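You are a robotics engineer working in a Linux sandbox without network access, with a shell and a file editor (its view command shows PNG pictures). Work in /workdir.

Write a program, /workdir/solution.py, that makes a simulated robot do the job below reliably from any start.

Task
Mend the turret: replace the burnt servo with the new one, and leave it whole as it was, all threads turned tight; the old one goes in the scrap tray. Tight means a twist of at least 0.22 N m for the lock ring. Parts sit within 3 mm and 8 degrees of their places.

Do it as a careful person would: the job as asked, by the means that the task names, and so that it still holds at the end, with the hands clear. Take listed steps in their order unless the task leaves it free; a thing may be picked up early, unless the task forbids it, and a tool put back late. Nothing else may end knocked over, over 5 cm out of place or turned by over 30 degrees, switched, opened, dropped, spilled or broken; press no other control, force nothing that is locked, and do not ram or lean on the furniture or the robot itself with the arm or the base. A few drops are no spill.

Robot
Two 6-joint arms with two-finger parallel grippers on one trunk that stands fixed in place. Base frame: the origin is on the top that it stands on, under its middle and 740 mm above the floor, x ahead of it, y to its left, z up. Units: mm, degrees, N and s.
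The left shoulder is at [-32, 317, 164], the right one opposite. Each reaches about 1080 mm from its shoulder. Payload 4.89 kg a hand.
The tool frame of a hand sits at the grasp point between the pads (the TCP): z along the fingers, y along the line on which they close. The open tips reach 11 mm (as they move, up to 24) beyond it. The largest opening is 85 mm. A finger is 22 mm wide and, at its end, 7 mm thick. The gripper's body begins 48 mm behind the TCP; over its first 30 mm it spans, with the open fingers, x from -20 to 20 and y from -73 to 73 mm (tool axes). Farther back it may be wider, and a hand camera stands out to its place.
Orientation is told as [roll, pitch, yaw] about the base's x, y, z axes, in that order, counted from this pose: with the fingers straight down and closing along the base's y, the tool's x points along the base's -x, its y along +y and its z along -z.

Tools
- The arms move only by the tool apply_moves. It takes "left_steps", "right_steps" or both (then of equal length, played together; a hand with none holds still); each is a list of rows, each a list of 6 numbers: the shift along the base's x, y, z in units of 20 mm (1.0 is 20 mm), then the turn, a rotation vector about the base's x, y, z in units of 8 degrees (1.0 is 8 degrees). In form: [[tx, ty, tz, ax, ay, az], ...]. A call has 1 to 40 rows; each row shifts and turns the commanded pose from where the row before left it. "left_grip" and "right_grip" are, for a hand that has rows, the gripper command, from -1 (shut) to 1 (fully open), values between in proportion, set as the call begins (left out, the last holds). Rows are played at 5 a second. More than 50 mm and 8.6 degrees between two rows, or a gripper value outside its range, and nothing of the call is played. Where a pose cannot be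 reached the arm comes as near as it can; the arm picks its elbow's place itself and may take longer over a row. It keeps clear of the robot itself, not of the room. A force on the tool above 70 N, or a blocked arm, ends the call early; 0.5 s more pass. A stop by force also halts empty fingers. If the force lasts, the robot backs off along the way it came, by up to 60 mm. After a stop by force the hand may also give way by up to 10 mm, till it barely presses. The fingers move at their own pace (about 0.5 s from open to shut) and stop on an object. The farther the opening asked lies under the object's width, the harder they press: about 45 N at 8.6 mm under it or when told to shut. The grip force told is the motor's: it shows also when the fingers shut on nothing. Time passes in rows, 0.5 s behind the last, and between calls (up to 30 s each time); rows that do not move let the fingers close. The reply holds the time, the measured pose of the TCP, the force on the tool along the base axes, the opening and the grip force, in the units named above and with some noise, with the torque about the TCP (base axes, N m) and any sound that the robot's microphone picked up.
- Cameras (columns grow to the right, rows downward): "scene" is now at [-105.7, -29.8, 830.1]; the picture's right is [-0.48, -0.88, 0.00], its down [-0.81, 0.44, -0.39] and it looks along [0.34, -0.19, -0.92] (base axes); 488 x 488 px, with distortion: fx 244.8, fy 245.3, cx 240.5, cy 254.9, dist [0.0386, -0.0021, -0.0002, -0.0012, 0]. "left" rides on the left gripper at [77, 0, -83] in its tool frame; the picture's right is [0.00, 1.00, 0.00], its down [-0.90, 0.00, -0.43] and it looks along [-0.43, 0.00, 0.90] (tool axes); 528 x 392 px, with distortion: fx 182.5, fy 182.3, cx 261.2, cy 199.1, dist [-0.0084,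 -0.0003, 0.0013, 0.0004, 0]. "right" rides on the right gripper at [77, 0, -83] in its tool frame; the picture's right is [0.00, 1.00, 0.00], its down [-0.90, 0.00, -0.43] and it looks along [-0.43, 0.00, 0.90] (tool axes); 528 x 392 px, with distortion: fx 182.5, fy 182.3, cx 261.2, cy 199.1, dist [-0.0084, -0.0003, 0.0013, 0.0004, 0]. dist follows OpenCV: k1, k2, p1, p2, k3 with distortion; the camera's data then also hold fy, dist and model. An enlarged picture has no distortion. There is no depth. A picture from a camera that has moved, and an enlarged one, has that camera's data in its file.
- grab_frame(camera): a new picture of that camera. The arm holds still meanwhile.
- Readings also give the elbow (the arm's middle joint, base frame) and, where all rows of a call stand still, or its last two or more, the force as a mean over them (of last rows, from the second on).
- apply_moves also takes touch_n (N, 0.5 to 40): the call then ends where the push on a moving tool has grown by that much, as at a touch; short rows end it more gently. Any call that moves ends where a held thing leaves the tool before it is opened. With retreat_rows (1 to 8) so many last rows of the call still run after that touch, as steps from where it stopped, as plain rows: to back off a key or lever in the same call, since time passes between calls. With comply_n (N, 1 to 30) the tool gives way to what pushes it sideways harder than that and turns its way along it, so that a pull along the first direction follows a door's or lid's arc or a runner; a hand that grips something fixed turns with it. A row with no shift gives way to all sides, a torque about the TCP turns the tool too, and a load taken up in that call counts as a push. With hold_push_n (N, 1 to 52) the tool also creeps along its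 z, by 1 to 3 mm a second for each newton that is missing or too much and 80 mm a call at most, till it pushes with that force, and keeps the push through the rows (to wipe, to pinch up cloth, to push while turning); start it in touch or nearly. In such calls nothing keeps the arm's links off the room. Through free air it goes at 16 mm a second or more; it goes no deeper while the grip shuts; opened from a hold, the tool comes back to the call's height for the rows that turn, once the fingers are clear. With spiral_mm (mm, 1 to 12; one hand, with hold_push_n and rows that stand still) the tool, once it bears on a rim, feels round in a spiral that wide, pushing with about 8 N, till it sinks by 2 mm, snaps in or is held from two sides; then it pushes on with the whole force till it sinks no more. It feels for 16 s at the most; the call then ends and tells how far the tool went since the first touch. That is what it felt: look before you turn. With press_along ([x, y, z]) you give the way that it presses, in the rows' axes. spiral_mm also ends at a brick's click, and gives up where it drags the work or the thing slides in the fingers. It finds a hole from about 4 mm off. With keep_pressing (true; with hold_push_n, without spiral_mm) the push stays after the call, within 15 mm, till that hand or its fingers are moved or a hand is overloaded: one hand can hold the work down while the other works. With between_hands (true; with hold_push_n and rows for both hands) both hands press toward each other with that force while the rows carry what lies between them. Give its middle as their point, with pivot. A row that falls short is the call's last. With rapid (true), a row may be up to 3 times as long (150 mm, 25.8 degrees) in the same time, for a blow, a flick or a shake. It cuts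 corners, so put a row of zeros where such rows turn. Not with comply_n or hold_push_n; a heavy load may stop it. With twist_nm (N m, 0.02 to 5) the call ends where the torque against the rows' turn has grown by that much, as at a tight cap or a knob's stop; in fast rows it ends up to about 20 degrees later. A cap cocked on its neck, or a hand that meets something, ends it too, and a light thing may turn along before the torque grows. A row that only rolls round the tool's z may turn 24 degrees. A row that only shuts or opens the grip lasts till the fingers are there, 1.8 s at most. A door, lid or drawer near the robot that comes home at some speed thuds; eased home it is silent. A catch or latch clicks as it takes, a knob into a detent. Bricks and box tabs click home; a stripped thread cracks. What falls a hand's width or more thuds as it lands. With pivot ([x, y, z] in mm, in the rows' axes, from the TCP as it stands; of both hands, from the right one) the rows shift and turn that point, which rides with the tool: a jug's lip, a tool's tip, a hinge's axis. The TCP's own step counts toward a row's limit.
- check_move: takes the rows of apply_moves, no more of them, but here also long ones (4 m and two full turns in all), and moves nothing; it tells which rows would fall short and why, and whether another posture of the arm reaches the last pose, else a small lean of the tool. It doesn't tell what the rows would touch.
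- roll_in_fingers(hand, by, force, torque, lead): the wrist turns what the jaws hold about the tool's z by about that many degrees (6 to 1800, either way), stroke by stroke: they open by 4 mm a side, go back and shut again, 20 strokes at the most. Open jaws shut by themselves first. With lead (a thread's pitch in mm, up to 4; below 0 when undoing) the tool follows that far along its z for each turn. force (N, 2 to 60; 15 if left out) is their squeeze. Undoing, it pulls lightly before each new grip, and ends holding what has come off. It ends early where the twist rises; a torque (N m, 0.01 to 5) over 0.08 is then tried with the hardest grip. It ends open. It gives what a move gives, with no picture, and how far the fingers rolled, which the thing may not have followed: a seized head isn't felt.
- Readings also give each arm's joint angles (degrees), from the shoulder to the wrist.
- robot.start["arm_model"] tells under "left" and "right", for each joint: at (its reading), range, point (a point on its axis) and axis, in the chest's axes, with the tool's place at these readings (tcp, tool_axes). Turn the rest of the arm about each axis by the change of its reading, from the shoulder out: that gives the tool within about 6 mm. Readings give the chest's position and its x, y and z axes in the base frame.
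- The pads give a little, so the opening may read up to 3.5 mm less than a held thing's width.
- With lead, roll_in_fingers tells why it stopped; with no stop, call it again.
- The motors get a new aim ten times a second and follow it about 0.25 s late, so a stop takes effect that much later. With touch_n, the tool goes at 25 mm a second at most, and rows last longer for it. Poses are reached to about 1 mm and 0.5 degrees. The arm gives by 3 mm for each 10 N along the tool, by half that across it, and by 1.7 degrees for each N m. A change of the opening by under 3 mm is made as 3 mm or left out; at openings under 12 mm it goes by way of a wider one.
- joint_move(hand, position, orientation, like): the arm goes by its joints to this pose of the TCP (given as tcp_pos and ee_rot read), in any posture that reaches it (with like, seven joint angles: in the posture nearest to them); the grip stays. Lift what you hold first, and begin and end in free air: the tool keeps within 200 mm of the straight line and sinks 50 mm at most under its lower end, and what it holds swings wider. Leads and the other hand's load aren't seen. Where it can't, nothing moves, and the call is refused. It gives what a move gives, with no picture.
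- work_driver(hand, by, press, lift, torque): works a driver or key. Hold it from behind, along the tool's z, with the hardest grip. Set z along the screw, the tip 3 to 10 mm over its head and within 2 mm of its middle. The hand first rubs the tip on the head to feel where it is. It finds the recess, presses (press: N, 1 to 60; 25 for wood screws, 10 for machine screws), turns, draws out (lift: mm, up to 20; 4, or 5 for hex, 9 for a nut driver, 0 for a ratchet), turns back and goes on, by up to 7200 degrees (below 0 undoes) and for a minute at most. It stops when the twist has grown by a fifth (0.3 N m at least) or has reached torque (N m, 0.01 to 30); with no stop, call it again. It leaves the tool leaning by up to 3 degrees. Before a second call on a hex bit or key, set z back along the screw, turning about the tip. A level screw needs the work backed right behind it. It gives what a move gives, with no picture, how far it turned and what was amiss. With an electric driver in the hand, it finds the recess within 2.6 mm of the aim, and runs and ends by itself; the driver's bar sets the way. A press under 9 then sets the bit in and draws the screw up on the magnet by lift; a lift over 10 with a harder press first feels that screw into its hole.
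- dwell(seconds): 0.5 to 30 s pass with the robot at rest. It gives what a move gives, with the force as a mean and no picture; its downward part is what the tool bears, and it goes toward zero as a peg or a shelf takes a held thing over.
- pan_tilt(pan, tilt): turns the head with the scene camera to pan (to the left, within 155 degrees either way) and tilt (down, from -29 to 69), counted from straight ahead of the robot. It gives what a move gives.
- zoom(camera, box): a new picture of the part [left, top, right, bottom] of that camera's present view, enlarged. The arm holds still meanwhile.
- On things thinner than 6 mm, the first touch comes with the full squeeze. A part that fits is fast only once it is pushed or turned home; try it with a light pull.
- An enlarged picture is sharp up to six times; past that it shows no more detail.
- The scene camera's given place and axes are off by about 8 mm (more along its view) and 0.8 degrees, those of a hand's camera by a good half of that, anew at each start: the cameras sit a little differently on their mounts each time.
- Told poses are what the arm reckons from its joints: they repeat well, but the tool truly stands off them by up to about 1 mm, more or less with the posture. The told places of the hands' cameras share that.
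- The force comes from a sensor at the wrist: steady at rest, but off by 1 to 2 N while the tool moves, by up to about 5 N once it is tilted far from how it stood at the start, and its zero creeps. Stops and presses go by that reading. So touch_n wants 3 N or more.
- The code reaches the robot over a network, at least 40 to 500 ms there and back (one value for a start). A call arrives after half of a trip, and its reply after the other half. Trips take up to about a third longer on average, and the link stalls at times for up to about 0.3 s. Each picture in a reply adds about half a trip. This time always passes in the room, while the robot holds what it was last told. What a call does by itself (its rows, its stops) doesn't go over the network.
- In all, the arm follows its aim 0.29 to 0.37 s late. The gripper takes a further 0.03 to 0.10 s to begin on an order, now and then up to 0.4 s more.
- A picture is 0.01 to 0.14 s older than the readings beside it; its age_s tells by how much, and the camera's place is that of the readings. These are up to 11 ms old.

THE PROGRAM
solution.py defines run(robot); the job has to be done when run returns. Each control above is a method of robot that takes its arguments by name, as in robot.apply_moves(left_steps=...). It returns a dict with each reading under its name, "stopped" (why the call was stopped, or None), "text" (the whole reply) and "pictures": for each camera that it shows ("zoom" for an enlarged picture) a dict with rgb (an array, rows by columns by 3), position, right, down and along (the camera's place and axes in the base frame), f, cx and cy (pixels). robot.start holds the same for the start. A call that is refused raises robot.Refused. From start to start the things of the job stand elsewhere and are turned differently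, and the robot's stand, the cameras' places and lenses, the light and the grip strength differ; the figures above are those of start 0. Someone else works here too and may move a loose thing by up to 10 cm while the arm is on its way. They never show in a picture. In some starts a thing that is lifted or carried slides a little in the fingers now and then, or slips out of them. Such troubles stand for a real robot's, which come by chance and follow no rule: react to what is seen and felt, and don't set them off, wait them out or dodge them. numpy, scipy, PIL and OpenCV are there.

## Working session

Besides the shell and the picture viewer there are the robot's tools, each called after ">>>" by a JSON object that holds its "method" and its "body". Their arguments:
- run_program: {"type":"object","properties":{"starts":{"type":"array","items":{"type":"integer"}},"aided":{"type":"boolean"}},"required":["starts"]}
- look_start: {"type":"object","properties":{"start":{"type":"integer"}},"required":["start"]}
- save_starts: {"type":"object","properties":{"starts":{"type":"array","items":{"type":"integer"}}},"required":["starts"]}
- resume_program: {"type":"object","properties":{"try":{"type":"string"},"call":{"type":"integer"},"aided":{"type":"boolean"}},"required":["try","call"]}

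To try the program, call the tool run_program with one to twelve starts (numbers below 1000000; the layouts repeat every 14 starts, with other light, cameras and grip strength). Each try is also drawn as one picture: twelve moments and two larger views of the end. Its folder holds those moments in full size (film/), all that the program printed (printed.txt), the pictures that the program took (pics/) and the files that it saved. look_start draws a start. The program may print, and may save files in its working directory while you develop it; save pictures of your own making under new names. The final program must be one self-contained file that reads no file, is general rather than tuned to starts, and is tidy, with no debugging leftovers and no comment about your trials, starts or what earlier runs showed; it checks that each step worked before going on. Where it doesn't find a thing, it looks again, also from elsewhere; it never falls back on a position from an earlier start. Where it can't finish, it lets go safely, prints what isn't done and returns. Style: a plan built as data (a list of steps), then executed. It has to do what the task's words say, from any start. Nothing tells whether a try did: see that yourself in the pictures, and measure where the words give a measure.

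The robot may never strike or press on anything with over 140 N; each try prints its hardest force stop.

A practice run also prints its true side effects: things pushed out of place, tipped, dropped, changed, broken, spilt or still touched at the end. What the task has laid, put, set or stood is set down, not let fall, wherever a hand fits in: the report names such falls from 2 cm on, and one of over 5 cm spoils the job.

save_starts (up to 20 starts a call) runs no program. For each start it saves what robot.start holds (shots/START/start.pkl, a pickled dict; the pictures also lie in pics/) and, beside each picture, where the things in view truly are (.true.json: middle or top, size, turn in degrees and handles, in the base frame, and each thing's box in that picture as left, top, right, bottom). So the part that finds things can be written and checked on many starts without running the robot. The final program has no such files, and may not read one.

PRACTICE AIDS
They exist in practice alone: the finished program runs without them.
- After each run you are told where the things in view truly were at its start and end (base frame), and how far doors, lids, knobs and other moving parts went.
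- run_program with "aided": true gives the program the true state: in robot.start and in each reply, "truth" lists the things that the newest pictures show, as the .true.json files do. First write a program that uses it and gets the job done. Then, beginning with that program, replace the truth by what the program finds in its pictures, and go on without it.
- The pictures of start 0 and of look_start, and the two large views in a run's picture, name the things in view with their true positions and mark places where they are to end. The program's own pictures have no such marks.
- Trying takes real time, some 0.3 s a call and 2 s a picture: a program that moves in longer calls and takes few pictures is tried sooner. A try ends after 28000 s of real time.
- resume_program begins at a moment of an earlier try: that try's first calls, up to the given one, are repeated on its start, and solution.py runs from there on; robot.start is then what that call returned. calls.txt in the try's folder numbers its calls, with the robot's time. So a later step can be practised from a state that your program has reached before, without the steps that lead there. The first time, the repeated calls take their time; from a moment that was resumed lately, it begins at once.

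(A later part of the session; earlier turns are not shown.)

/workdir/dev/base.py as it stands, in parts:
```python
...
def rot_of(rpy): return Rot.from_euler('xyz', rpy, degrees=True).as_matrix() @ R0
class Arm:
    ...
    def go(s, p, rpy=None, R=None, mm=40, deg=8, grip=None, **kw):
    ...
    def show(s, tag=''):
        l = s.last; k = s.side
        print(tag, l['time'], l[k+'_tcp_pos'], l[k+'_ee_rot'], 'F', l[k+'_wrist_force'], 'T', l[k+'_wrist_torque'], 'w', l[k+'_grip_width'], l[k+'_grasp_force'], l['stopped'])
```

```bash
cd /workdir; ls -R runs/003_start0; cat runs/003_start0/printed.txt | head -20; cat runs/003_start0/calls.txt | cut -c1-200
```

```text
runs/003_start0:
calls.txt
film
film.png
pics
printed.txt
solution.py

runs/003_start0/film:
00_0s.png
01_0s.png
02_0s.png
03_5s.png
04_5s.png
05_5s.png
06_5s.png
07_5s.png
08_5s.png
09_7s.png
10_7s.png
11_7s.png

runs/003_start0/pics:
000_left.json
000_left.png
000_right.json
000_right.png
000_scene.json
000_scene.png
001_zoom.json
001_zoom.png
004_left.json
004_left.png
005_zoom.json
005_zoom.png
008_left.json
008_left.png
009_zoom.json
009_zoom.png
011_left.json
011_left.png
012_zoom.json
012_zoom.png
1.89 times; it has an f, cx and cy of its own
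{'position': array([ 443.9, -614.4,  378.9]), 'right': array([-1.5e-03,  1.0e+00, -3.0e-04]), 'down': array([0.9025, 0.0015, 0.4307]), 'along': array([ 4.307e-01,  4.000e-04, -9.025e-01]), 'f': 345.3, 'cx': 11.7, 'cy': 176.6, 'age_s': 0.051} (393, 528, 3)
go 2.5 [329.5, -329.7, 259.7] [0.1, 0.0, 0.1] F [-0.1, 0.1, 0.0] T [0.0, -0.02, 0.01] w 85.2 0.0 None
time: 2.5
left_tcp_pos: [329.5, -329.7, 259.7]
left_ee_rot: [0.1, 0.0, 0.1]
left_wrist_force: [-0.1, 0.1, 0.0]
left_wrist_torque: [0.0, -0.02, 0.01]
left_grip_width: 85.2
left_grasp_force: 0.0
left_joint angles: [60.6, 44.0, 0.0, 41.3, 85.2, 90.1, 60.6]
left_elbow: [199.0, 159.2, 470.0]
right_tcp_pos: [520.5, -614.8, 295.9]
right_ee_rot: [0.0, 0.0, 0.0]
right_wrist_force: [-0.1, -0.1, -0.1]
right_wrist_torque: [0.02, -0.02, 0.01]
right_grip_width: 85.2
right_grasp_force: 0.0
right_joint angles: [-38.5, -0.9, 0.0, 98.4, 97.5, 90.1, -38.5]
right_elbow: [59.0, -409.9, 589.1]
1 0.1 s zoom
2 2.5 s apply_moves
3 3.7 s apply_moves
4 3.8 s grab_frame
5 4.0 s zoom
6 5.4 s apply_moves
7 5.5 s grab_frame
8 5.7 s zoom
9 6.7 s apply_moves
10 6.8 s grab_frame
11 7.0 s zoom
```

View /workdir/runs/003_start0/film.png

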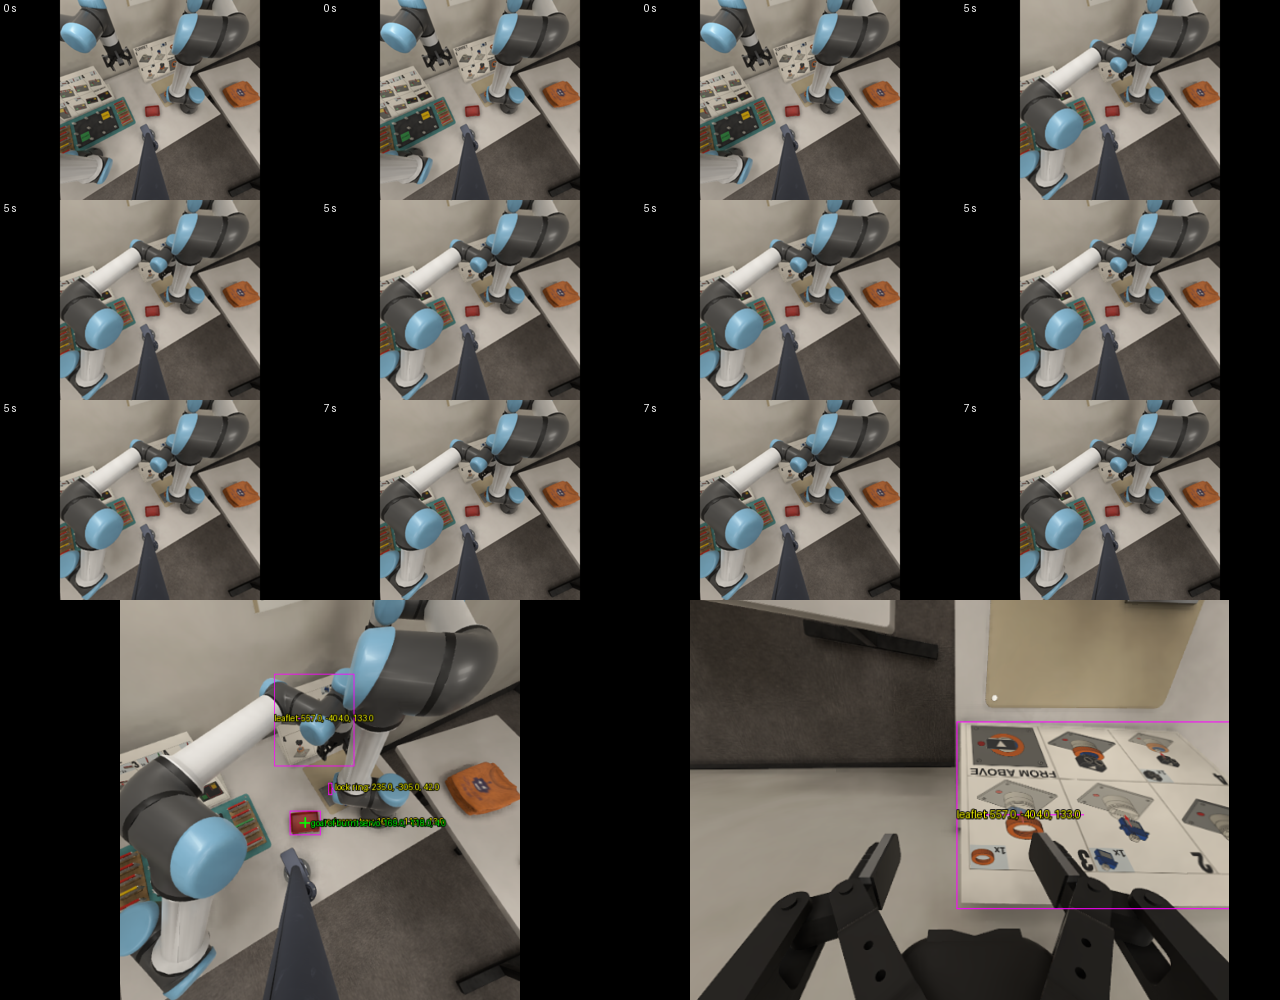

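```bash
cd /workdir; cat > dev/mont.py <<'EOF'
import sys
from PIL import Image, ImageDraw
def mont(files, out, cols=3, scale=1.0, rot=0):
    ims=[Image.open(f).convert('RGB') for f in files]
    if rot: ims=[m.rotate(rot) for m in ims]
    ims=[m.resize((int(m.width*scale),int(m.height*scale)),Image.LANCZOS) for m in ims]
    w=max(m.width for m in ims); h=max(m.height for m in ims)
    rows=(len(ims)+cols-1)//cols
    W=Image.new('RGB',(w*min(cols,len(ims)),h*rows))
    for i,(m,f) in enumerate(zip(ims,files)):
        ImageDraw.Draw(m).text((3,3),'/'.join(f.split('/')[-3::2]),fill=(255,0,255))
        W.paste(m,((i%cols)*w,(i//cols)*h))
    W.save(out)
if __name__=='__main__':
    cols=int(sys.argv[1]); scale=float(sys.argv[2])
    mont(sys.argv[3:], '/tmp/m.png', cols, scale)
EOF
python3 dev/mont.py 3 1.2 runs/003_start0/pics/0{01,04,05,08,09,12}*.png
```

```text
(no output)
```

View /tmp/m.png

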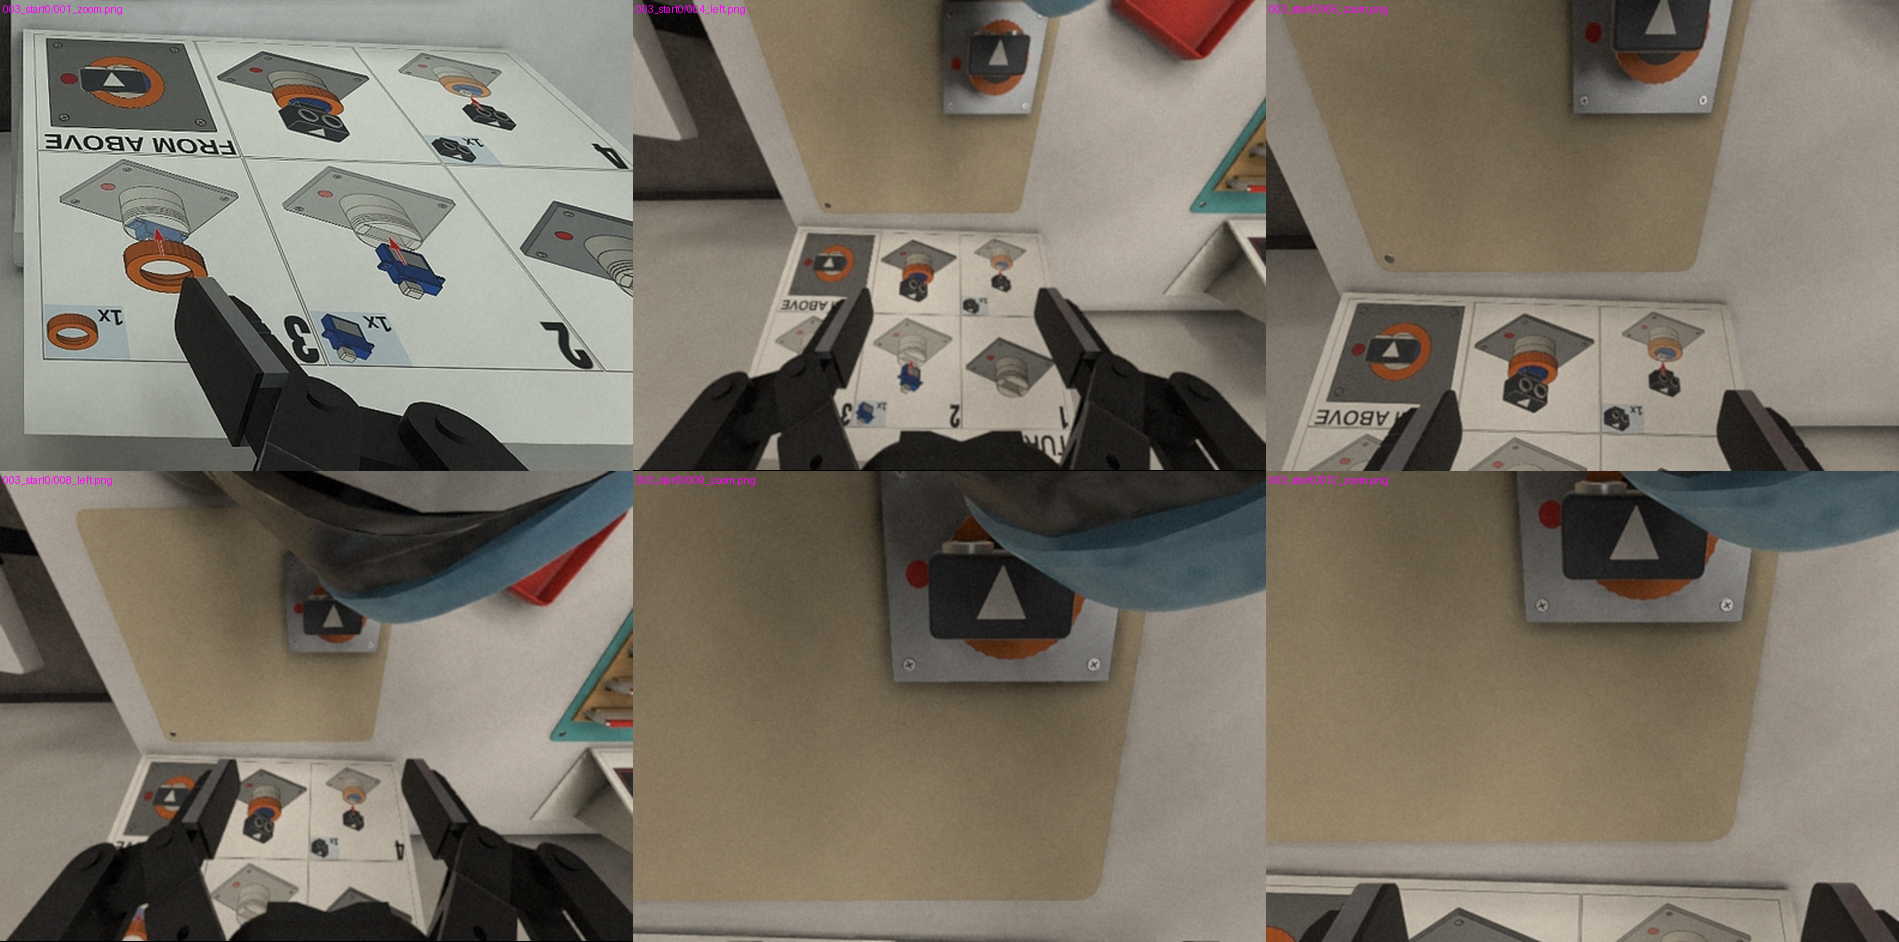

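```bash
cd /workdir; cat >> dev/base.py <<'EOF'
def park(robot, A, q=-160):
    c = np.array([60.,-420.,0])
    q0 = A.last['right_joint angles'][0]
    n = int(np.ceil(abs(q-q0)/4.0)); a = (q-q0)/n
    p = A.p; rows=[]
    for i in range(n):
        p2 = c + Rot.from_euler('z', a, degrees=True).apply(p-c)
        rows.append(list((p2-p)/20)+[0,0,a/8]); p=p2
    A.last = robot.apply_moves(right_steps=rows); print(A.last['text'])
def zoom_at(robot, cam, pic, P, half):
    d = np.asarray(P,float)-pic['position']
    z = d@pic['along']; u = pic['cx']+pic['f']*(d@pic['right'])/z; v = pic['cy']+pic['f']*(d@pic['down'])/z
    h = pic['f']*half/z
    return robot.zoom(camera=cam, box=[int(u-h*1.347),int(v-h),int(u+h*1.347),int(v+h)])
def snap(robot, P, half, cam='left'):
    pic = robot.grab_frame(camera=cam)['pictures'][cam]
    try: return zoom_at(robot, cam, pic, P, half)
    except robot.Refused as e: print('refused', e)
EOF
cat dev/base.py > solution.py; cat >> solution.py <<'EOF'
def run(robot):
    L = Arm(robot, 'left'); Rr = Arm(robot,'right')
    robot.pan_tilt(pan=-130, tilt=45); robot.grab_frame(camera='scene')
    park(robot, Rr)
    robot.grab_frame(camera='scene')
    robot.pan_tilt(pan=-35, tilt=62)
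    snap(robot,[235,-305,50],150,'scene')
    T=[235,-305,55]; S=[164,-328,24]
    L.go([300,-305,170],[0,0,0]); snap(robot,T,70); snap(robot,S,50)
    L.go([270,-305,120],[0,0,0]); snap(robot,T,60)
    L.go([235,-280,120],[0,0,-90]); snap(robot,T,60); snap(robot,S,50)
    print(L.last['text'])
    L.go([235,-220,120],[0,0,-90])
    L.go([235,-200,100],[0,-35,-90]); snap(robot,T,60); snap(robot,S,50)
    print(L.last['text'])
    L.go([235,-200,150],[0,0,-90])
    L.go([350,-330,200],[0,0,0])
    L.go([350,-360,200],[0,-30,0]); snap(robot,[557,-404,133],170)
    print(L.last['text'])
EOF
```

```text
(no output)
```

>>> {"method": "run_program", "body": {"starts": [0], "aided": true}}

```text
start 0: the program ran to its end; ended at 32 s after 31 calls; force stops 0; side effects: none; picture: runs/004_start0/film.png
truly, at the start (base frame, mm): new servo middle [164.0, -328.0, 24.0], turned 107.0 degrees; scanner head middle [233.0, -313.0, 75.0], turned -90.0 degrees; lock ring middle [235.0, -305.0, 42.0], turned -90.0 degrees; burnt servo middle [235.0, -305.0, 44.0], turned -90.0 degrees; scrap tray top [169.0, -118.0, 4.0], turned -113.0 degrees; leaflet middle [557.0, -404.0, 133.0], turned -92.0 degrees; red-topped wall middle [372.0, 104.0, 23.0], turned -90.0 degrees; red-topped wall middle [326.0, 104.0, 23.0], turned -90.0 degrees; green-topped wall middle [280.0, 104.0, 23.0], turned -90.0 degrees; red-topped wall middle [234.0, 104.0, 23.0], turned -90.0 degrees; red-topped wall middle [188.0, 104.0, 23.0], turned -90.0 degrees; red scrap tray middle [169.0, -118.0, 13.0], turned -113.0 degrees
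truly, at the end (base frame, mm): new servo middle [164.0, -328.0, 24.0], turned 107.0 degrees; scanner head middle [234.0, -313.0, 75.0], turned -89.0 degrees; lock ring middle [235.0, -305.0, 42.0], turned -90.0 degrees; scrap tray top [169.0, -118.0, 4.0], turned -113.0 degrees; leaflet middle [557.0, -404.0, 133.0], turned -92.0 degrees; red scrap tray middle [169.0, -118.0, 13.0], turned -113.0 degrees; folded orange t-shirt middle [-80.0, -876.0, 52.0], turned 171.0 degrees; folded orange t-shirt middle [-74.0, -877.0, 31.0], turned 172.0 degrees; folded orange t-shirt middle [-72.0, -869.0, 10.0], turned 169.0 degrees
-0.2, -0.2, -0.4]
right_wrist_torque: [0.03, -0.02, 0.0]
right_grip_width: 85.2
right_grasp_force: 0.1
right_joint angles: [-159.9, -1.0, 0.0, 98.6, 97.7, 90.0, -38.3]
right_elbow: [70.0, -423.9, 588.9]
left joints allow a turn about the tool's z of: [150.0, -200.0]
chest position: [0.0, -0.1, 164.0]
chest axes: [[1.0, 0.0, 0.0], [0.0, 1.0, 0.0], [0.0, 0.0, 1.0]]
head pan, tilt: [-35.0, 62.0]
go 22.1 [234.7, -220.4, 119.8] [0.1, 0.1, -89.8] F [0.6, -0.6, 0.0] T [0.09, 0.08, 0.01] w 85.2 0.0 None
go 23.9 [235.3, -200.1, 99.8] [0.0, -35.0, -89.8] F [-1.1, 0.2, -0.6] T [-0.09, -0.14, 0.12] w 85.2 0.0 None
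time: 23.9
left_tcp_pos: [235.3, -200.1, 99.8]
left_ee_rot: [0.0, -35.0, -89.8]
left_wrist_force: [-1.1, 0.2, -0.6]
left_wrist_torque: [-0.09, -0.14, 0.12]
left_grip_width: 85.2
left_grasp_force: 0.0
left_joint angles: [54.9, 22.8, 0.0, 118.9, 171.5, 70.9, -29.8]
left_elbow: [149.0, 282.2, 555.9]
right_tcp_pos: [-346.5, -711.0, 295.7]
right_ee_rot: [-0.1, -0.1, -121.6]
right_wrist_force: [0.3, -0.3, 0.0]
right_wrist_torque: [0.05, 0.03, 0.0]
right_grip_width: 85.2
right_grasp_force: 0.1
right_joint angles: [-159.9, -1.0, 0.0, 98.6, 97.7, 90.0, -38.3]
right_elbow: [70.0, -423.9, 588.9]
left joints allow a turn about the tool's z of: [140.0, -200.0]
chest position: [0.0, -0.1, 164.0]
chest axes: [[1.0, 0.0, 0.0], [0.0, 1.0, 0.0], [0.0, 0.0, 1.0]]
head pan, tilt: [-35.0, 62.0]
go 26.4 [235.0, -199.4, 149.5] [-0.3, 0.2, -90.1] F [0.1, -0.2, -0.8] T [0.04, 0.01, -0.01] w 85.2 0.1 None
go 29.5 [350.1, -331.2, 200.6] [0.2, -0.1, -0.2] F [0.1, 0.8, -0.3] T [-0.12, 0.01, 0.01] w 85.2 0.1 None
go 31.2 [350.1, -359.3, 199.5] [-0.1, -29.8, 0.0] F [1.4, -0.5, -0.6] T [0.06, 0.11, 0.05] w 85.2 0.1 None
time: 31.2
left_tcp_pos: [350.1, -359.3, 199.5]
left_ee_rot: [-0.1, -29.8, 0.0]
left_wrist_force: [1.4, -0.5, -0.6]
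left_wrist_torque: [0.06, 0.11, 0.05]
left_grip_width: 85.2
left_grasp_force: 0.1
left_joint angles: [68.0, 45.5, 0.0, 55.3, 112.9, 117.4, 65.0]
left_elbow: [166.9, 136.1, 462.0]
right_tcp_pos: [-346.6, -711.0, 295.8]
right_ee_rot: [-0.1, -0.2, -121.6]
right_wrist_force: [0.1, -0.1, -0.3]
right_wrist_torque: [0.02, 0.01, 0.01]
right_grip_width: 85.2
right_grasp_force: 0.0
right_joint angles: [-160.0, -1.1, 0.0, 98.6, 97.8, 90.0, -38.3]
right_elbow: [70.0, -423.9, 588.9]
left joints allow a turn about the tool's z of: [240.0, -110.0]
chest position: [0.0, -0.1, 164.0]
chest axes: [[1.0, 0.0, 0.0], [0.0, 1.0, 0.0], [0.0, 0.0, 1.0]]
head pan, tilt: [-35.0, 62.0]
```

```bash
cd /workdir; ls runs/004_start0/pics/*.png; grep ^go runs/004_start0/printed.txt;  python3 dev/mont.py 3 1.2 runs/004_start0/pics/*scene.png runs/004_start0/pics/*left.png
```

```text
runs/004_start0/pics/000_left.png
runs/004_start0/pics/000_right.png
runs/004_start0/pics/000_scene.png
runs/004_start0/pics/002_scene.png
runs/004_start0/pics/005_scene.png
runs/004_start0/pics/007_scene.png
runs/004_start0/pics/008_zoom.png
runs/004_start0/pics/010_left.png
runs/004_start0/pics/011_zoom.png
runs/004_start0/pics/012_left.png
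runs/004_start0/pics/014_left.png
runs/004_start0/pics/016_zoom.png
runs/004_start0/pics/018_left.png
runs/004_start0/pics/019_zoom.png
runs/004_start0/pics/020_left.png
runs/004_start0/pics/021_zoom.png
runs/004_start0/pics/025_left.png
runs/004_start0/pics/026_zoom.png
runs/004_start0/pics/027_left.png
runs/004_start0/pics/028_zoom.png
runs/004_start0/pics/033_left.png
runs/004_start0/pics/034_zoom.png
go 14.9 [300.3, -304.6, 169.8] [0.0, 0.0, 0.1] F [0.2, 0.1, -0.1] T [-0.01, 0.01, 0.02] w 85.2 0.0 None
go 16.8 [270.1, -305.2, 120.2] [0.0, 0.0, 0.1] F [0.1, -0.1, -0.3] T [0.03, 0.0, 0.0] w 85.2 0.1 None
go 20.3 [235.4, -279.6, 121.0] [-0.1, -0.2, -90.4] F [0.1, -0.1, -0.3] T [0.03, -0.01, 0.01] w 85.2 0.0 None
go 22.1 [234.7, -220.4, 119.8] [0.1, 0.1, -89.8] F [0.6, -0.6, 0.0] T [0.09, 0.08, 0.01] w 85.2 0.0 None
go 23.9 [235.3, -200.1, 99.8] [0.0, -35.0, -89.8] F [-1.1, 0.2, -0.6] T [-0.09, -0.14, 0.12] w 85.2 0.0 None
go 26.4 [235.0, -199.4, 149.5] [-0.3, 0.2, -90.1] F [0.1, -0.2, -0.8] T [0.04, 0.01, -0.01] w 85.2 0.1 None
go 29.5 [350.1, -331.2, 200.6] [0.2, -0.1, -0.2] F [0.1, 0.8, -0.3] T [-0.12, 0.01, 0.01] w 85.2 0.1 None
go 31.2 [350.1, -359.3, 199.5] [-0.1, -29.8, 0.0] F [1.4, -0.5, -0.6] T [0.06, 0.11, 0.05] w 85.2 0.1 None
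```

View /tmp/m.png

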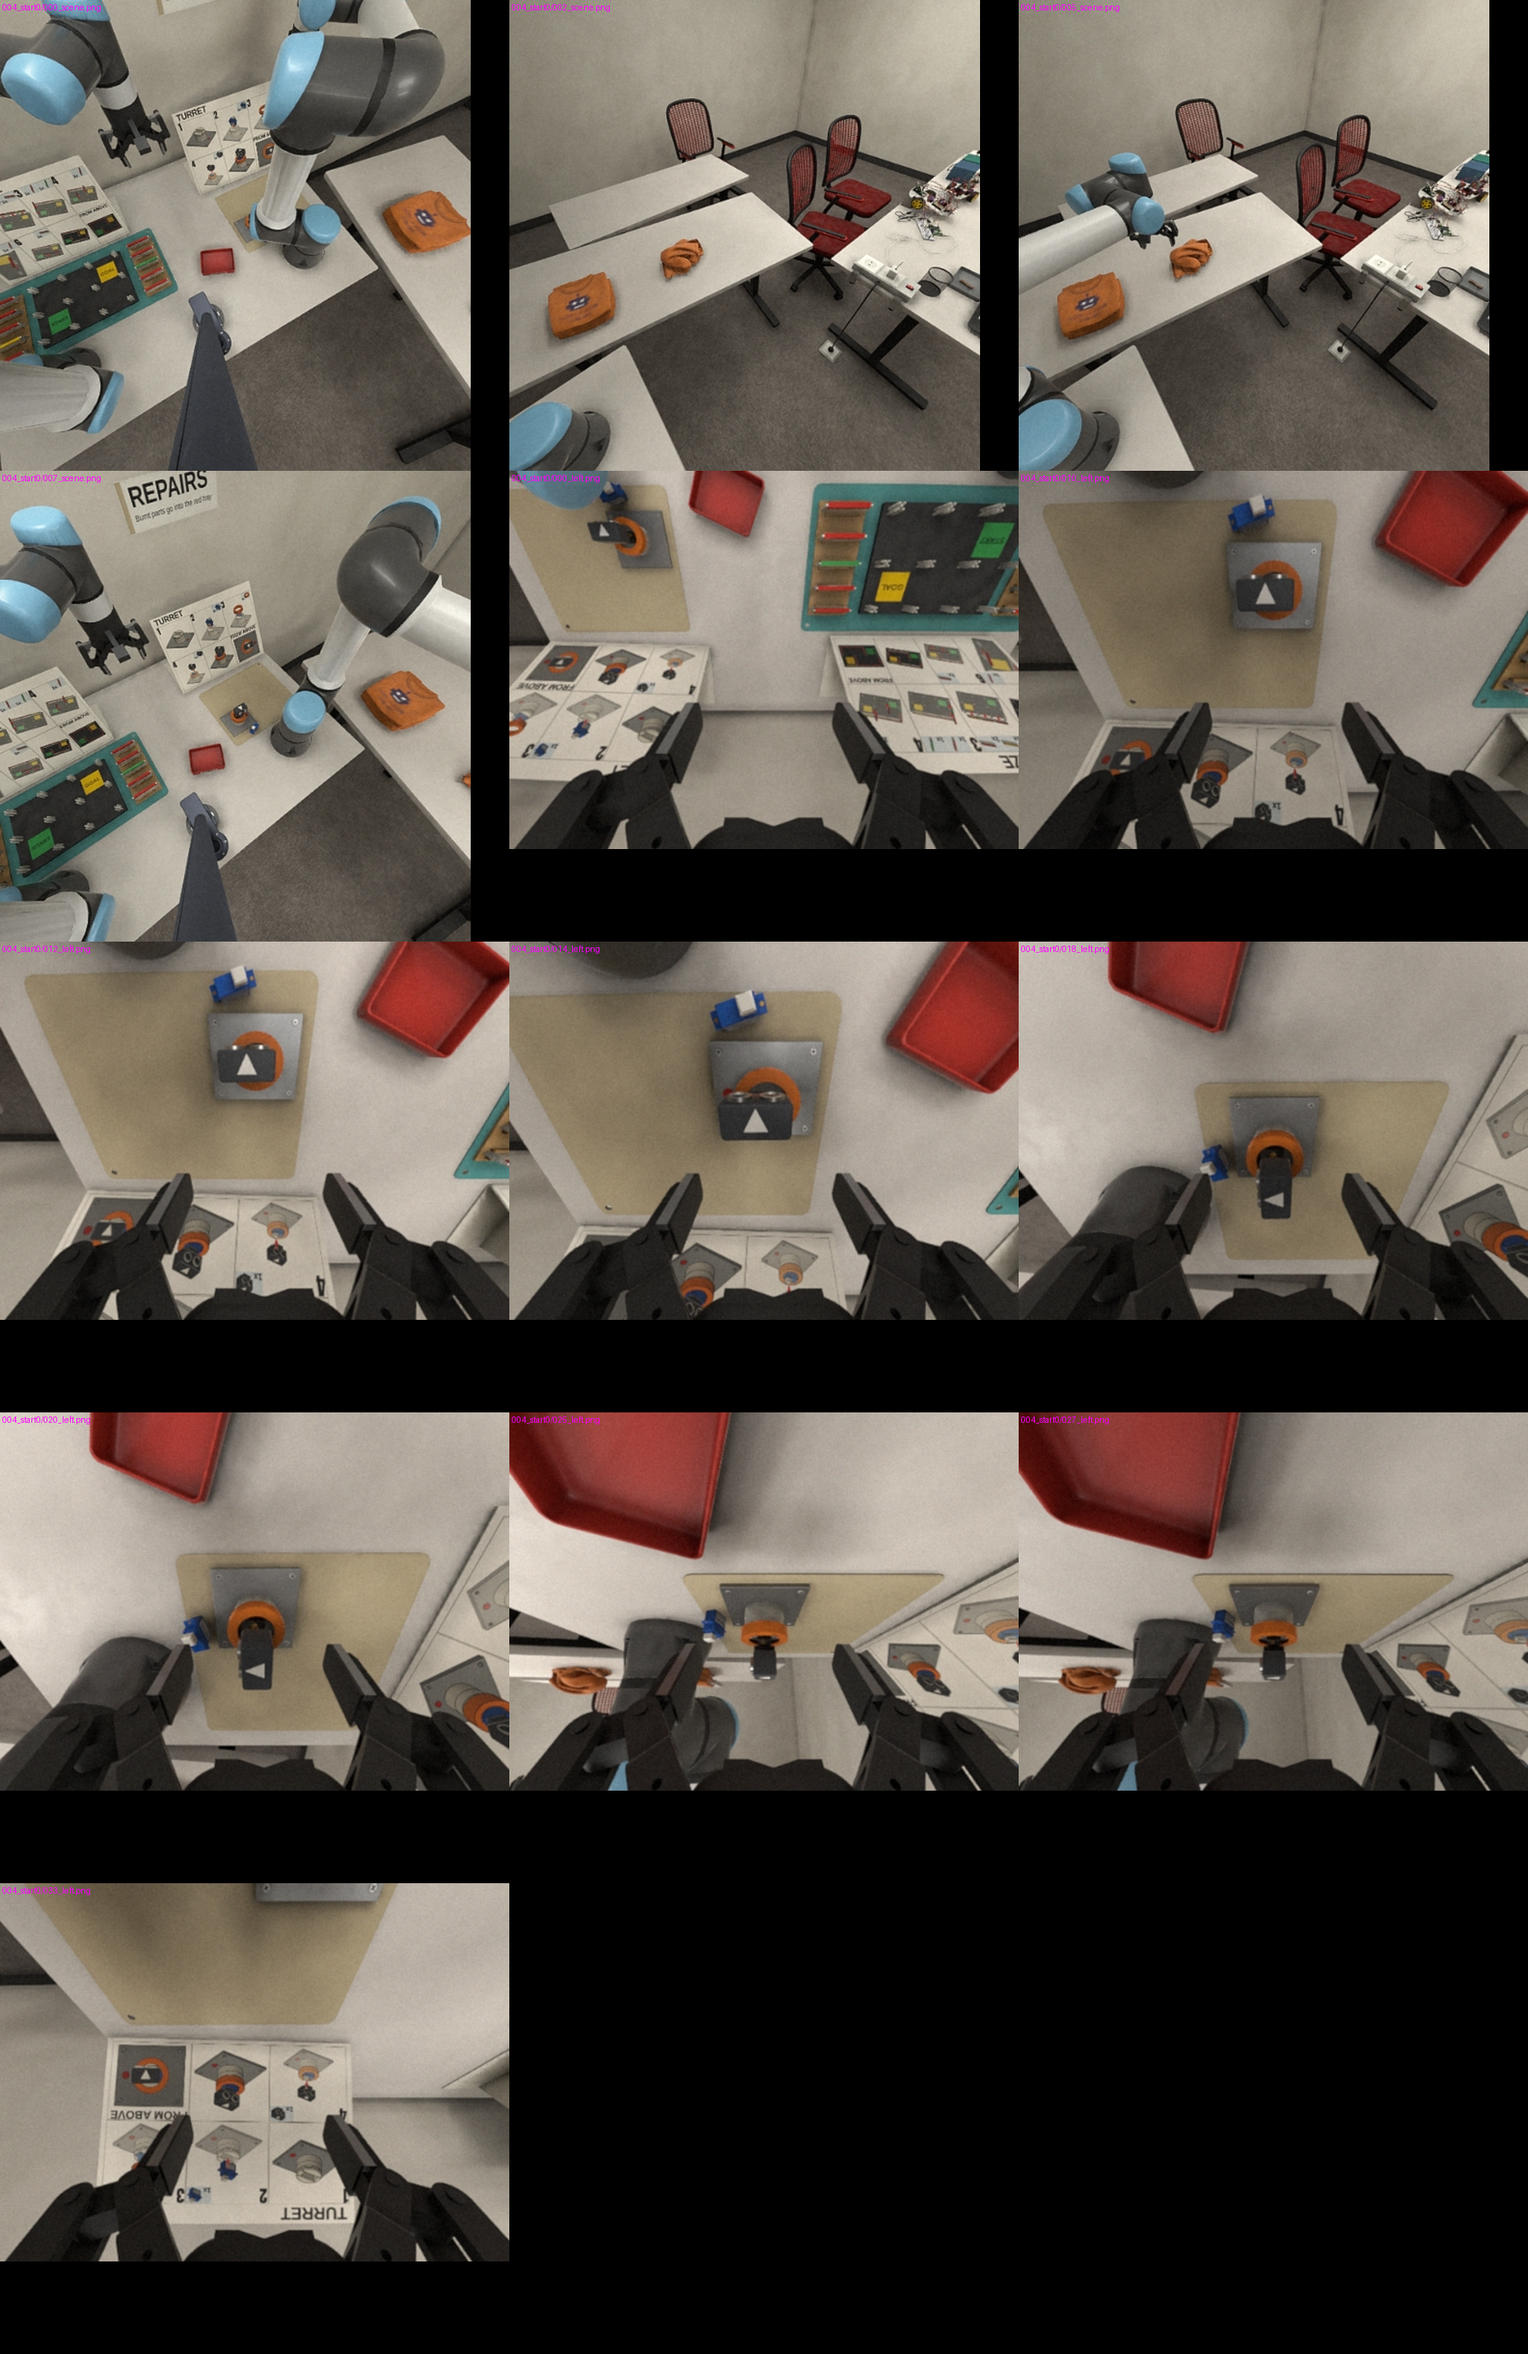

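```bash
cd /workdir; python3 dev/mont.py 3 1.2 runs/004_start0/pics/*zoom.png
```

```text
(no output)
```

View /tmp/m.png

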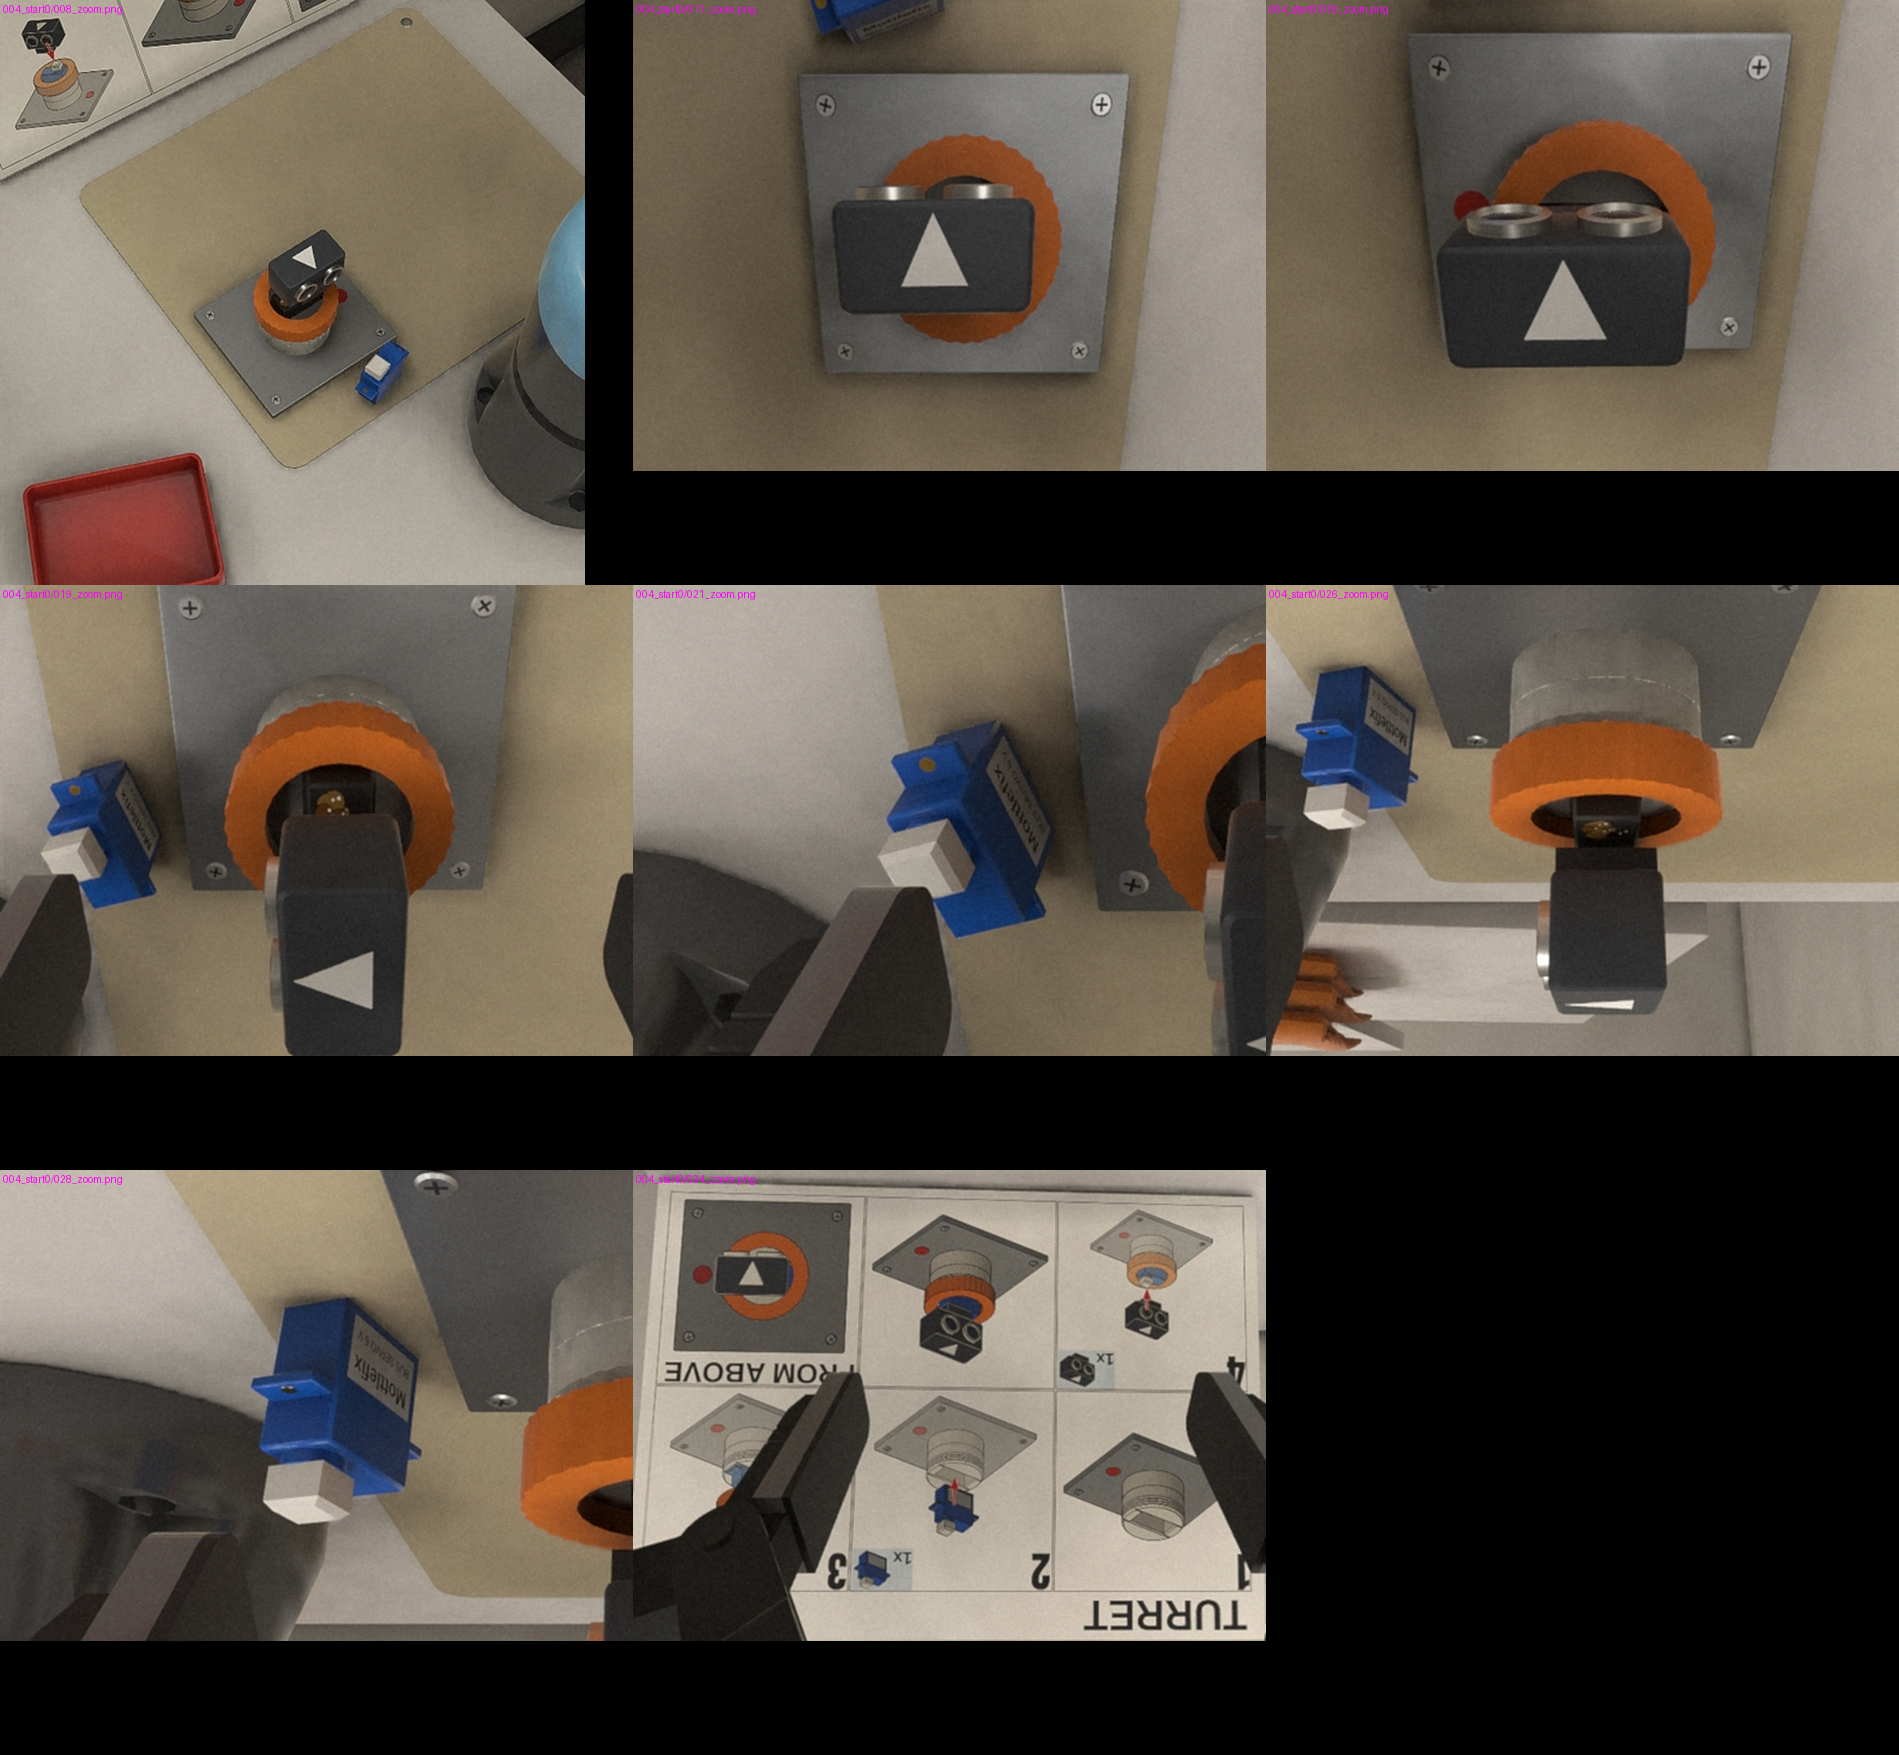

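```bash
cd /workdir; cat >> dev/base.py <<'EOF'
def G(w): return float(np.clip(w/42.5-1, -1, 1))
def truth(r, names=('new servo','scanner head','lock ring','burnt servo')):
    t = r.get('truth') or []
    if isinstance(t, dict): t = t.get('things', t)
    for x in t:
        if x['name'] in names: print('   T', x['name'], x['centre'], x['yaw'], x['tilt'], x['foot_top_z'])
def extra(r):
    keep=[l for l in r['text'].split('\n') if not l.startswith(('time','left_','right_','chest','head pan','left joints'))]
    if keep: print('   X', keep)
class A2(Arm):
    def mv(s, rows, grip=None, tag='mv', **kw):
        if grip is not None: kw[s.side+'_grip'] = grip
        s.last = s.r.apply_moves(**{s.side+'_steps': rows}, **kw); s.show(tag); extra(s.last); return s.last
    def to(s, p, rpy=None, mm=40, deg=8, grip=None, **kw):
        R = s.R if rpy is None else rot_of(rpy)
        rows = s.rows(p, R, mm, deg)
        while len(rows)>38:
            s.mv(rows[:38], grip, **kw); rows=rows[38:]
        return s.mv(rows+([[0]*6]*2 if not kw else []), grip, 'to', **kw)
    def dz(s, d, mm=2, **kw):
        n=int(np.ceil(abs(d)/mm)); return s.mv([[0,0,d/n/20,0,0,0]]*n, tag='dz%g'%d, **kw)
    def grip(s, w, n=1):
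        return s.mv([[0]*6]*n, G(w), 'grip%g'%w)
    def roll(s, **kw):
        s.last = s.r.roll_in_fingers(hand=s.side, **kw); s.show('roll'); extra(s.last); return s.last
    def snap(s, P=None, half=50):
        r = s.r.grab_frame(camera=s.side); truth(r)
        if P is None: P = s.p + s.R[:,2]*20
        try: return zoom_at(s.r, s.side, r['pictures'][s.side], P, half)
        except s.r.Refused as e: print('refused', e)
EOF
cat dev/base.py > solution.py; cat >> solution.py <<'EOF'
def run(robot):
    L = A2(robot, 'left'); Rr = Arm(robot,'right')
    print(robot.start.get('truth'))
    park(robot, Rr)
    robot.pan_tilt(pan=-35, tilt=62)
    L.to([235,-313,160],[0,0,0], grip=G(70))
    L.to([235,-313,92],[0,0,0], mm=15)
    L.snap()
    L.grip(0); L.grip(0,3)
    L.snap()
    for i in range(6): L.dz(2, 1)
    L.dz(20,4)
    L.snap()
    L.to([330,-200,130]); L.to([330,-200,45], mm=20)
    L.dz(-20,1.5,touch_n=4)
    L.grip(0,3)
    L.grip(70); L.snap()
    L.to([330,-200,130]); L.snap([330,-200,20])
    L.to([260,-305,130], grip=1); L.snap([235,-305,50],45)
    L.to([235,-305,130]); L.to([235,-305,58], mm=15); L.snap()
    L.grip(0); L.grip(0,3); L.snap()
    for i in range(5): L.mv([[0,0,0,0,0,2/8]]*2)
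    L.snap()
EOF
```

```text
(no output)
```

>>> {"method": "run_program", "body": {"starts": [0], "aided": true}}

```text
start 0: the program ran to its end; ended at 54 s after 47 calls; force stops 0; side effects: turret ring is still touched; picture: runs/005_start0/film.png
truly, at the start (base frame, mm): new servo middle [164.0, -328.0, 24.0], turned 107.0 degrees; scanner head middle [233.0, -313.0, 75.0], turned -90.0 degrees; lock ring middle [235.0, -305.0, 42.0], turned -90.0 degrees; burnt servo middle [235.0, -305.0, 44.0], turned -90.0 degrees; scrap tray top [169.0, -118.0, 4.0], turned -113.0 degrees; leaflet middle [557.0, -404.0, 133.0], turned -92.0 degrees; red-topped wall middle [372.0, 104.0, 23.0], turned -90.0 degrees; red-topped wall middle [326.0, 104.0, 23.0], turned -90.0 degrees; green-topped wall middle [280.0, 104.0, 23.0], turned -90.0 degrees; red-topped wall middle [234.0, 104.0, 23.0], turned -90.0 degrees; red-topped wall middle [188.0, 104.0, 23.0], turned -90.0 degrees; red scrap tray middle [169.0, -118.0, 13.0], turned -113.0 degrees
truly, at the end (base frame, mm): new servo middle [164.0, -328.0, 24.0], turned 107.0 degrees; scanner head middle [329.0, -200.0, 17.0], turned -90.0 degrees; lock ring middle [235.0, -305.0, 43.0], turned -71.0 degrees; burnt servo middle [235.0, -305.0, 44.0], turned -90.0 degrees; scrap tray top [169.0, -118.0, 4.0], turned -113.0 degrees; red scrap tray middle [169.0, -118.0, 13.0], turned -113.0 degrees; leaflet middle [557.0, -404.0, 133.0], turned -92.0 degrees; folded orange t-shirt middle [-80.0, -876.0, 52.0], turned 171.0 degrees; red-topped wall middle [234.0, 104.0, 23.0], turned -90.0 degrees; green-topped wall middle [280.0, 104.0, 23.0], turned -90.0 degrees; red-topped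 wall middle [188.0, 104.0, 23.0], turned -90.0 degrees; folded orange t-shirt middle [-74.0, -877.0, 31.0], turned 172.0 degrees; red-topped wall middle [326.0, 104.0, 23.0], turned -90.0 degrees; folded orange t-shirt middle [-72.0, -869.0, 10.0], turned 169.0 degrees; red-topped wall middle [372.0, 104.0, 23.0], turned -90.0 degrees
   T scanner head [329.0, -200.0, 17.0] -90.0 0 [0.0, 34.0]
   T lock ring [235.0, -305.0, 42.0] -90.0 0 [35.0, 49.0]
   T burnt servo [235.0, -305.0, 44.0] -90.0 0 [23.0, 66.0]
to 37.6 [330.0, -200.0, 129.6] [0.0, 0.0, 0.0] F [0.2, 0.1, -0.4] T [-0.02, 0.02, 0.0] w 70.9 0.2 None
   T new servo [164.0, -328.0, 24.0] 107.0 0 [2.0, 46.0]
   T scanner head [329.0, -200.0, 17.0] -90.0 0 [0.0, 34.0]
   T lock ring [235.0, -305.0, 42.0] -90.0 0 [35.0, 49.0]
   T burnt servo [235.0, -305.0, 44.0] -90.0 0 [23.0, 66.0]
to 39.9 [260.0, -305.3, 130.4] [0.0, 0.0, 0.0] F [0.6, 0.5, -0.4] T [-0.06, 0.07, 0.0] w 85.2 0.1 None
   T new servo [164.0, -328.0, 24.0] 107.0 0 [2.0, 46.0]
   T scanner head [329.0, -200.0, 17.0] -90.0 0 [0.0, 34.0]
   T lock ring [235.0, -305.0, 42.0] -90.0 0 [35.0, 49.0]
   T burnt servo [235.0, -305.0, 44.0] -90.0 0 [23.0, 66.0]
to 41.6 [234.8, -304.6, 130.0] [0.0, 0.0, 0.0] F [0.6, -0.5, -0.1] T [0.09, 0.08, 0.0] w 85.2 0.0 None
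to 43.8 [235.1, -304.9, 57.6] [0.0, 0.0, 0.0] F [0.3, 0.1, 0.2] T [-0.01, 0.04, 0.01] w 85.2 0.0 None
   T new servo [164.0, -328.0, 24.0] 107.0 0 [2.0, 46.0]
   T scanner head [329.0, -200.0, 17.0] -90.0 0 [0.0, 34.0]
   T lock ring [235.0, -305.0, 42.0] -90.0 0 [35.0, 49.0]
   T burnt servo [235.0, -305.0, 44.0] -90.0 0 [23.0, 66.0]
grip0 45.9 [235.2, -305.0, 58.0] [0.2, 0.0, 0.1] F [-1.1, 5.3, 4.2] T [0.11, 0.23, 0.14] w 58.8 44.7 None
grip0 47.3 [235.2, -305.0, 57.7] [0.1, 0.0, 0.1] F [0.3, -1.5, 0.0] T [1.04, -0.01, 0.07] w 58.8 44.9 None
   T new servo [164.0, -328.0, 24.0] 107.0 0 [2.0, 46.0]
   T scanner head [329.0, -200.0, 17.0] -90.0 0 [0.0, 34.0]
   T lock ring [235.0, -305.0, 42.0] -90.0 0 [35.0, 49.0]
   T burnt servo [235.0, -305.0, 44.0] -90.0 0 [22.0, 66.0]
mv 48.8 [235.2, -305.0, 57.6] [0.2, 0.0, 3.6] F [0.1, 0.1, 0.1] T [-0.3, -0.1, -0.03] w 58.8 45.1 None
mv 49.9 [235.2, -305.0, 57.6] [0.1, 0.0, 7.7] F [0.4, -0.1, -0.4] T [-0.06, 0.01, -0.04] w 58.8 44.8 None
mv 51.1 [235.2, -305.0, 57.6] [0.1, 0.0, 11.7] F [0.2, 0.2, 0.3] T [-0.02, 0.01, -0.16] w 58.8 44.5 None
mv 52.2 [235.2, -305.0, 57.7] [0.1, 0.0, 15.3] F [0.2, 0.1, -0.3] T [0.0, 0.02, -0.24] w 58.8 44.5 None
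mv 53.4 [235.2, -305.0, 57.7] [0.1, 0.0, 19.5] F [0.1, -0.1, 0.2] T [-0.01, 0.01, -0.2] w 58.8 44.9 None
   T new servo [164.0, -328.0, 24.0] 107.0 0 [2.0, 46.0]
   T scanner head [329.0, -200.0, 17.0] -90.0 0 [0.0, 34.0]
   T lock ring [235.0, -305.0, 43.0] -71.0 0 [36.0, 50.0]
   T burnt servo [235.0, -305.0, 44.0] -90.0 0 [23.0, 66.0]
```

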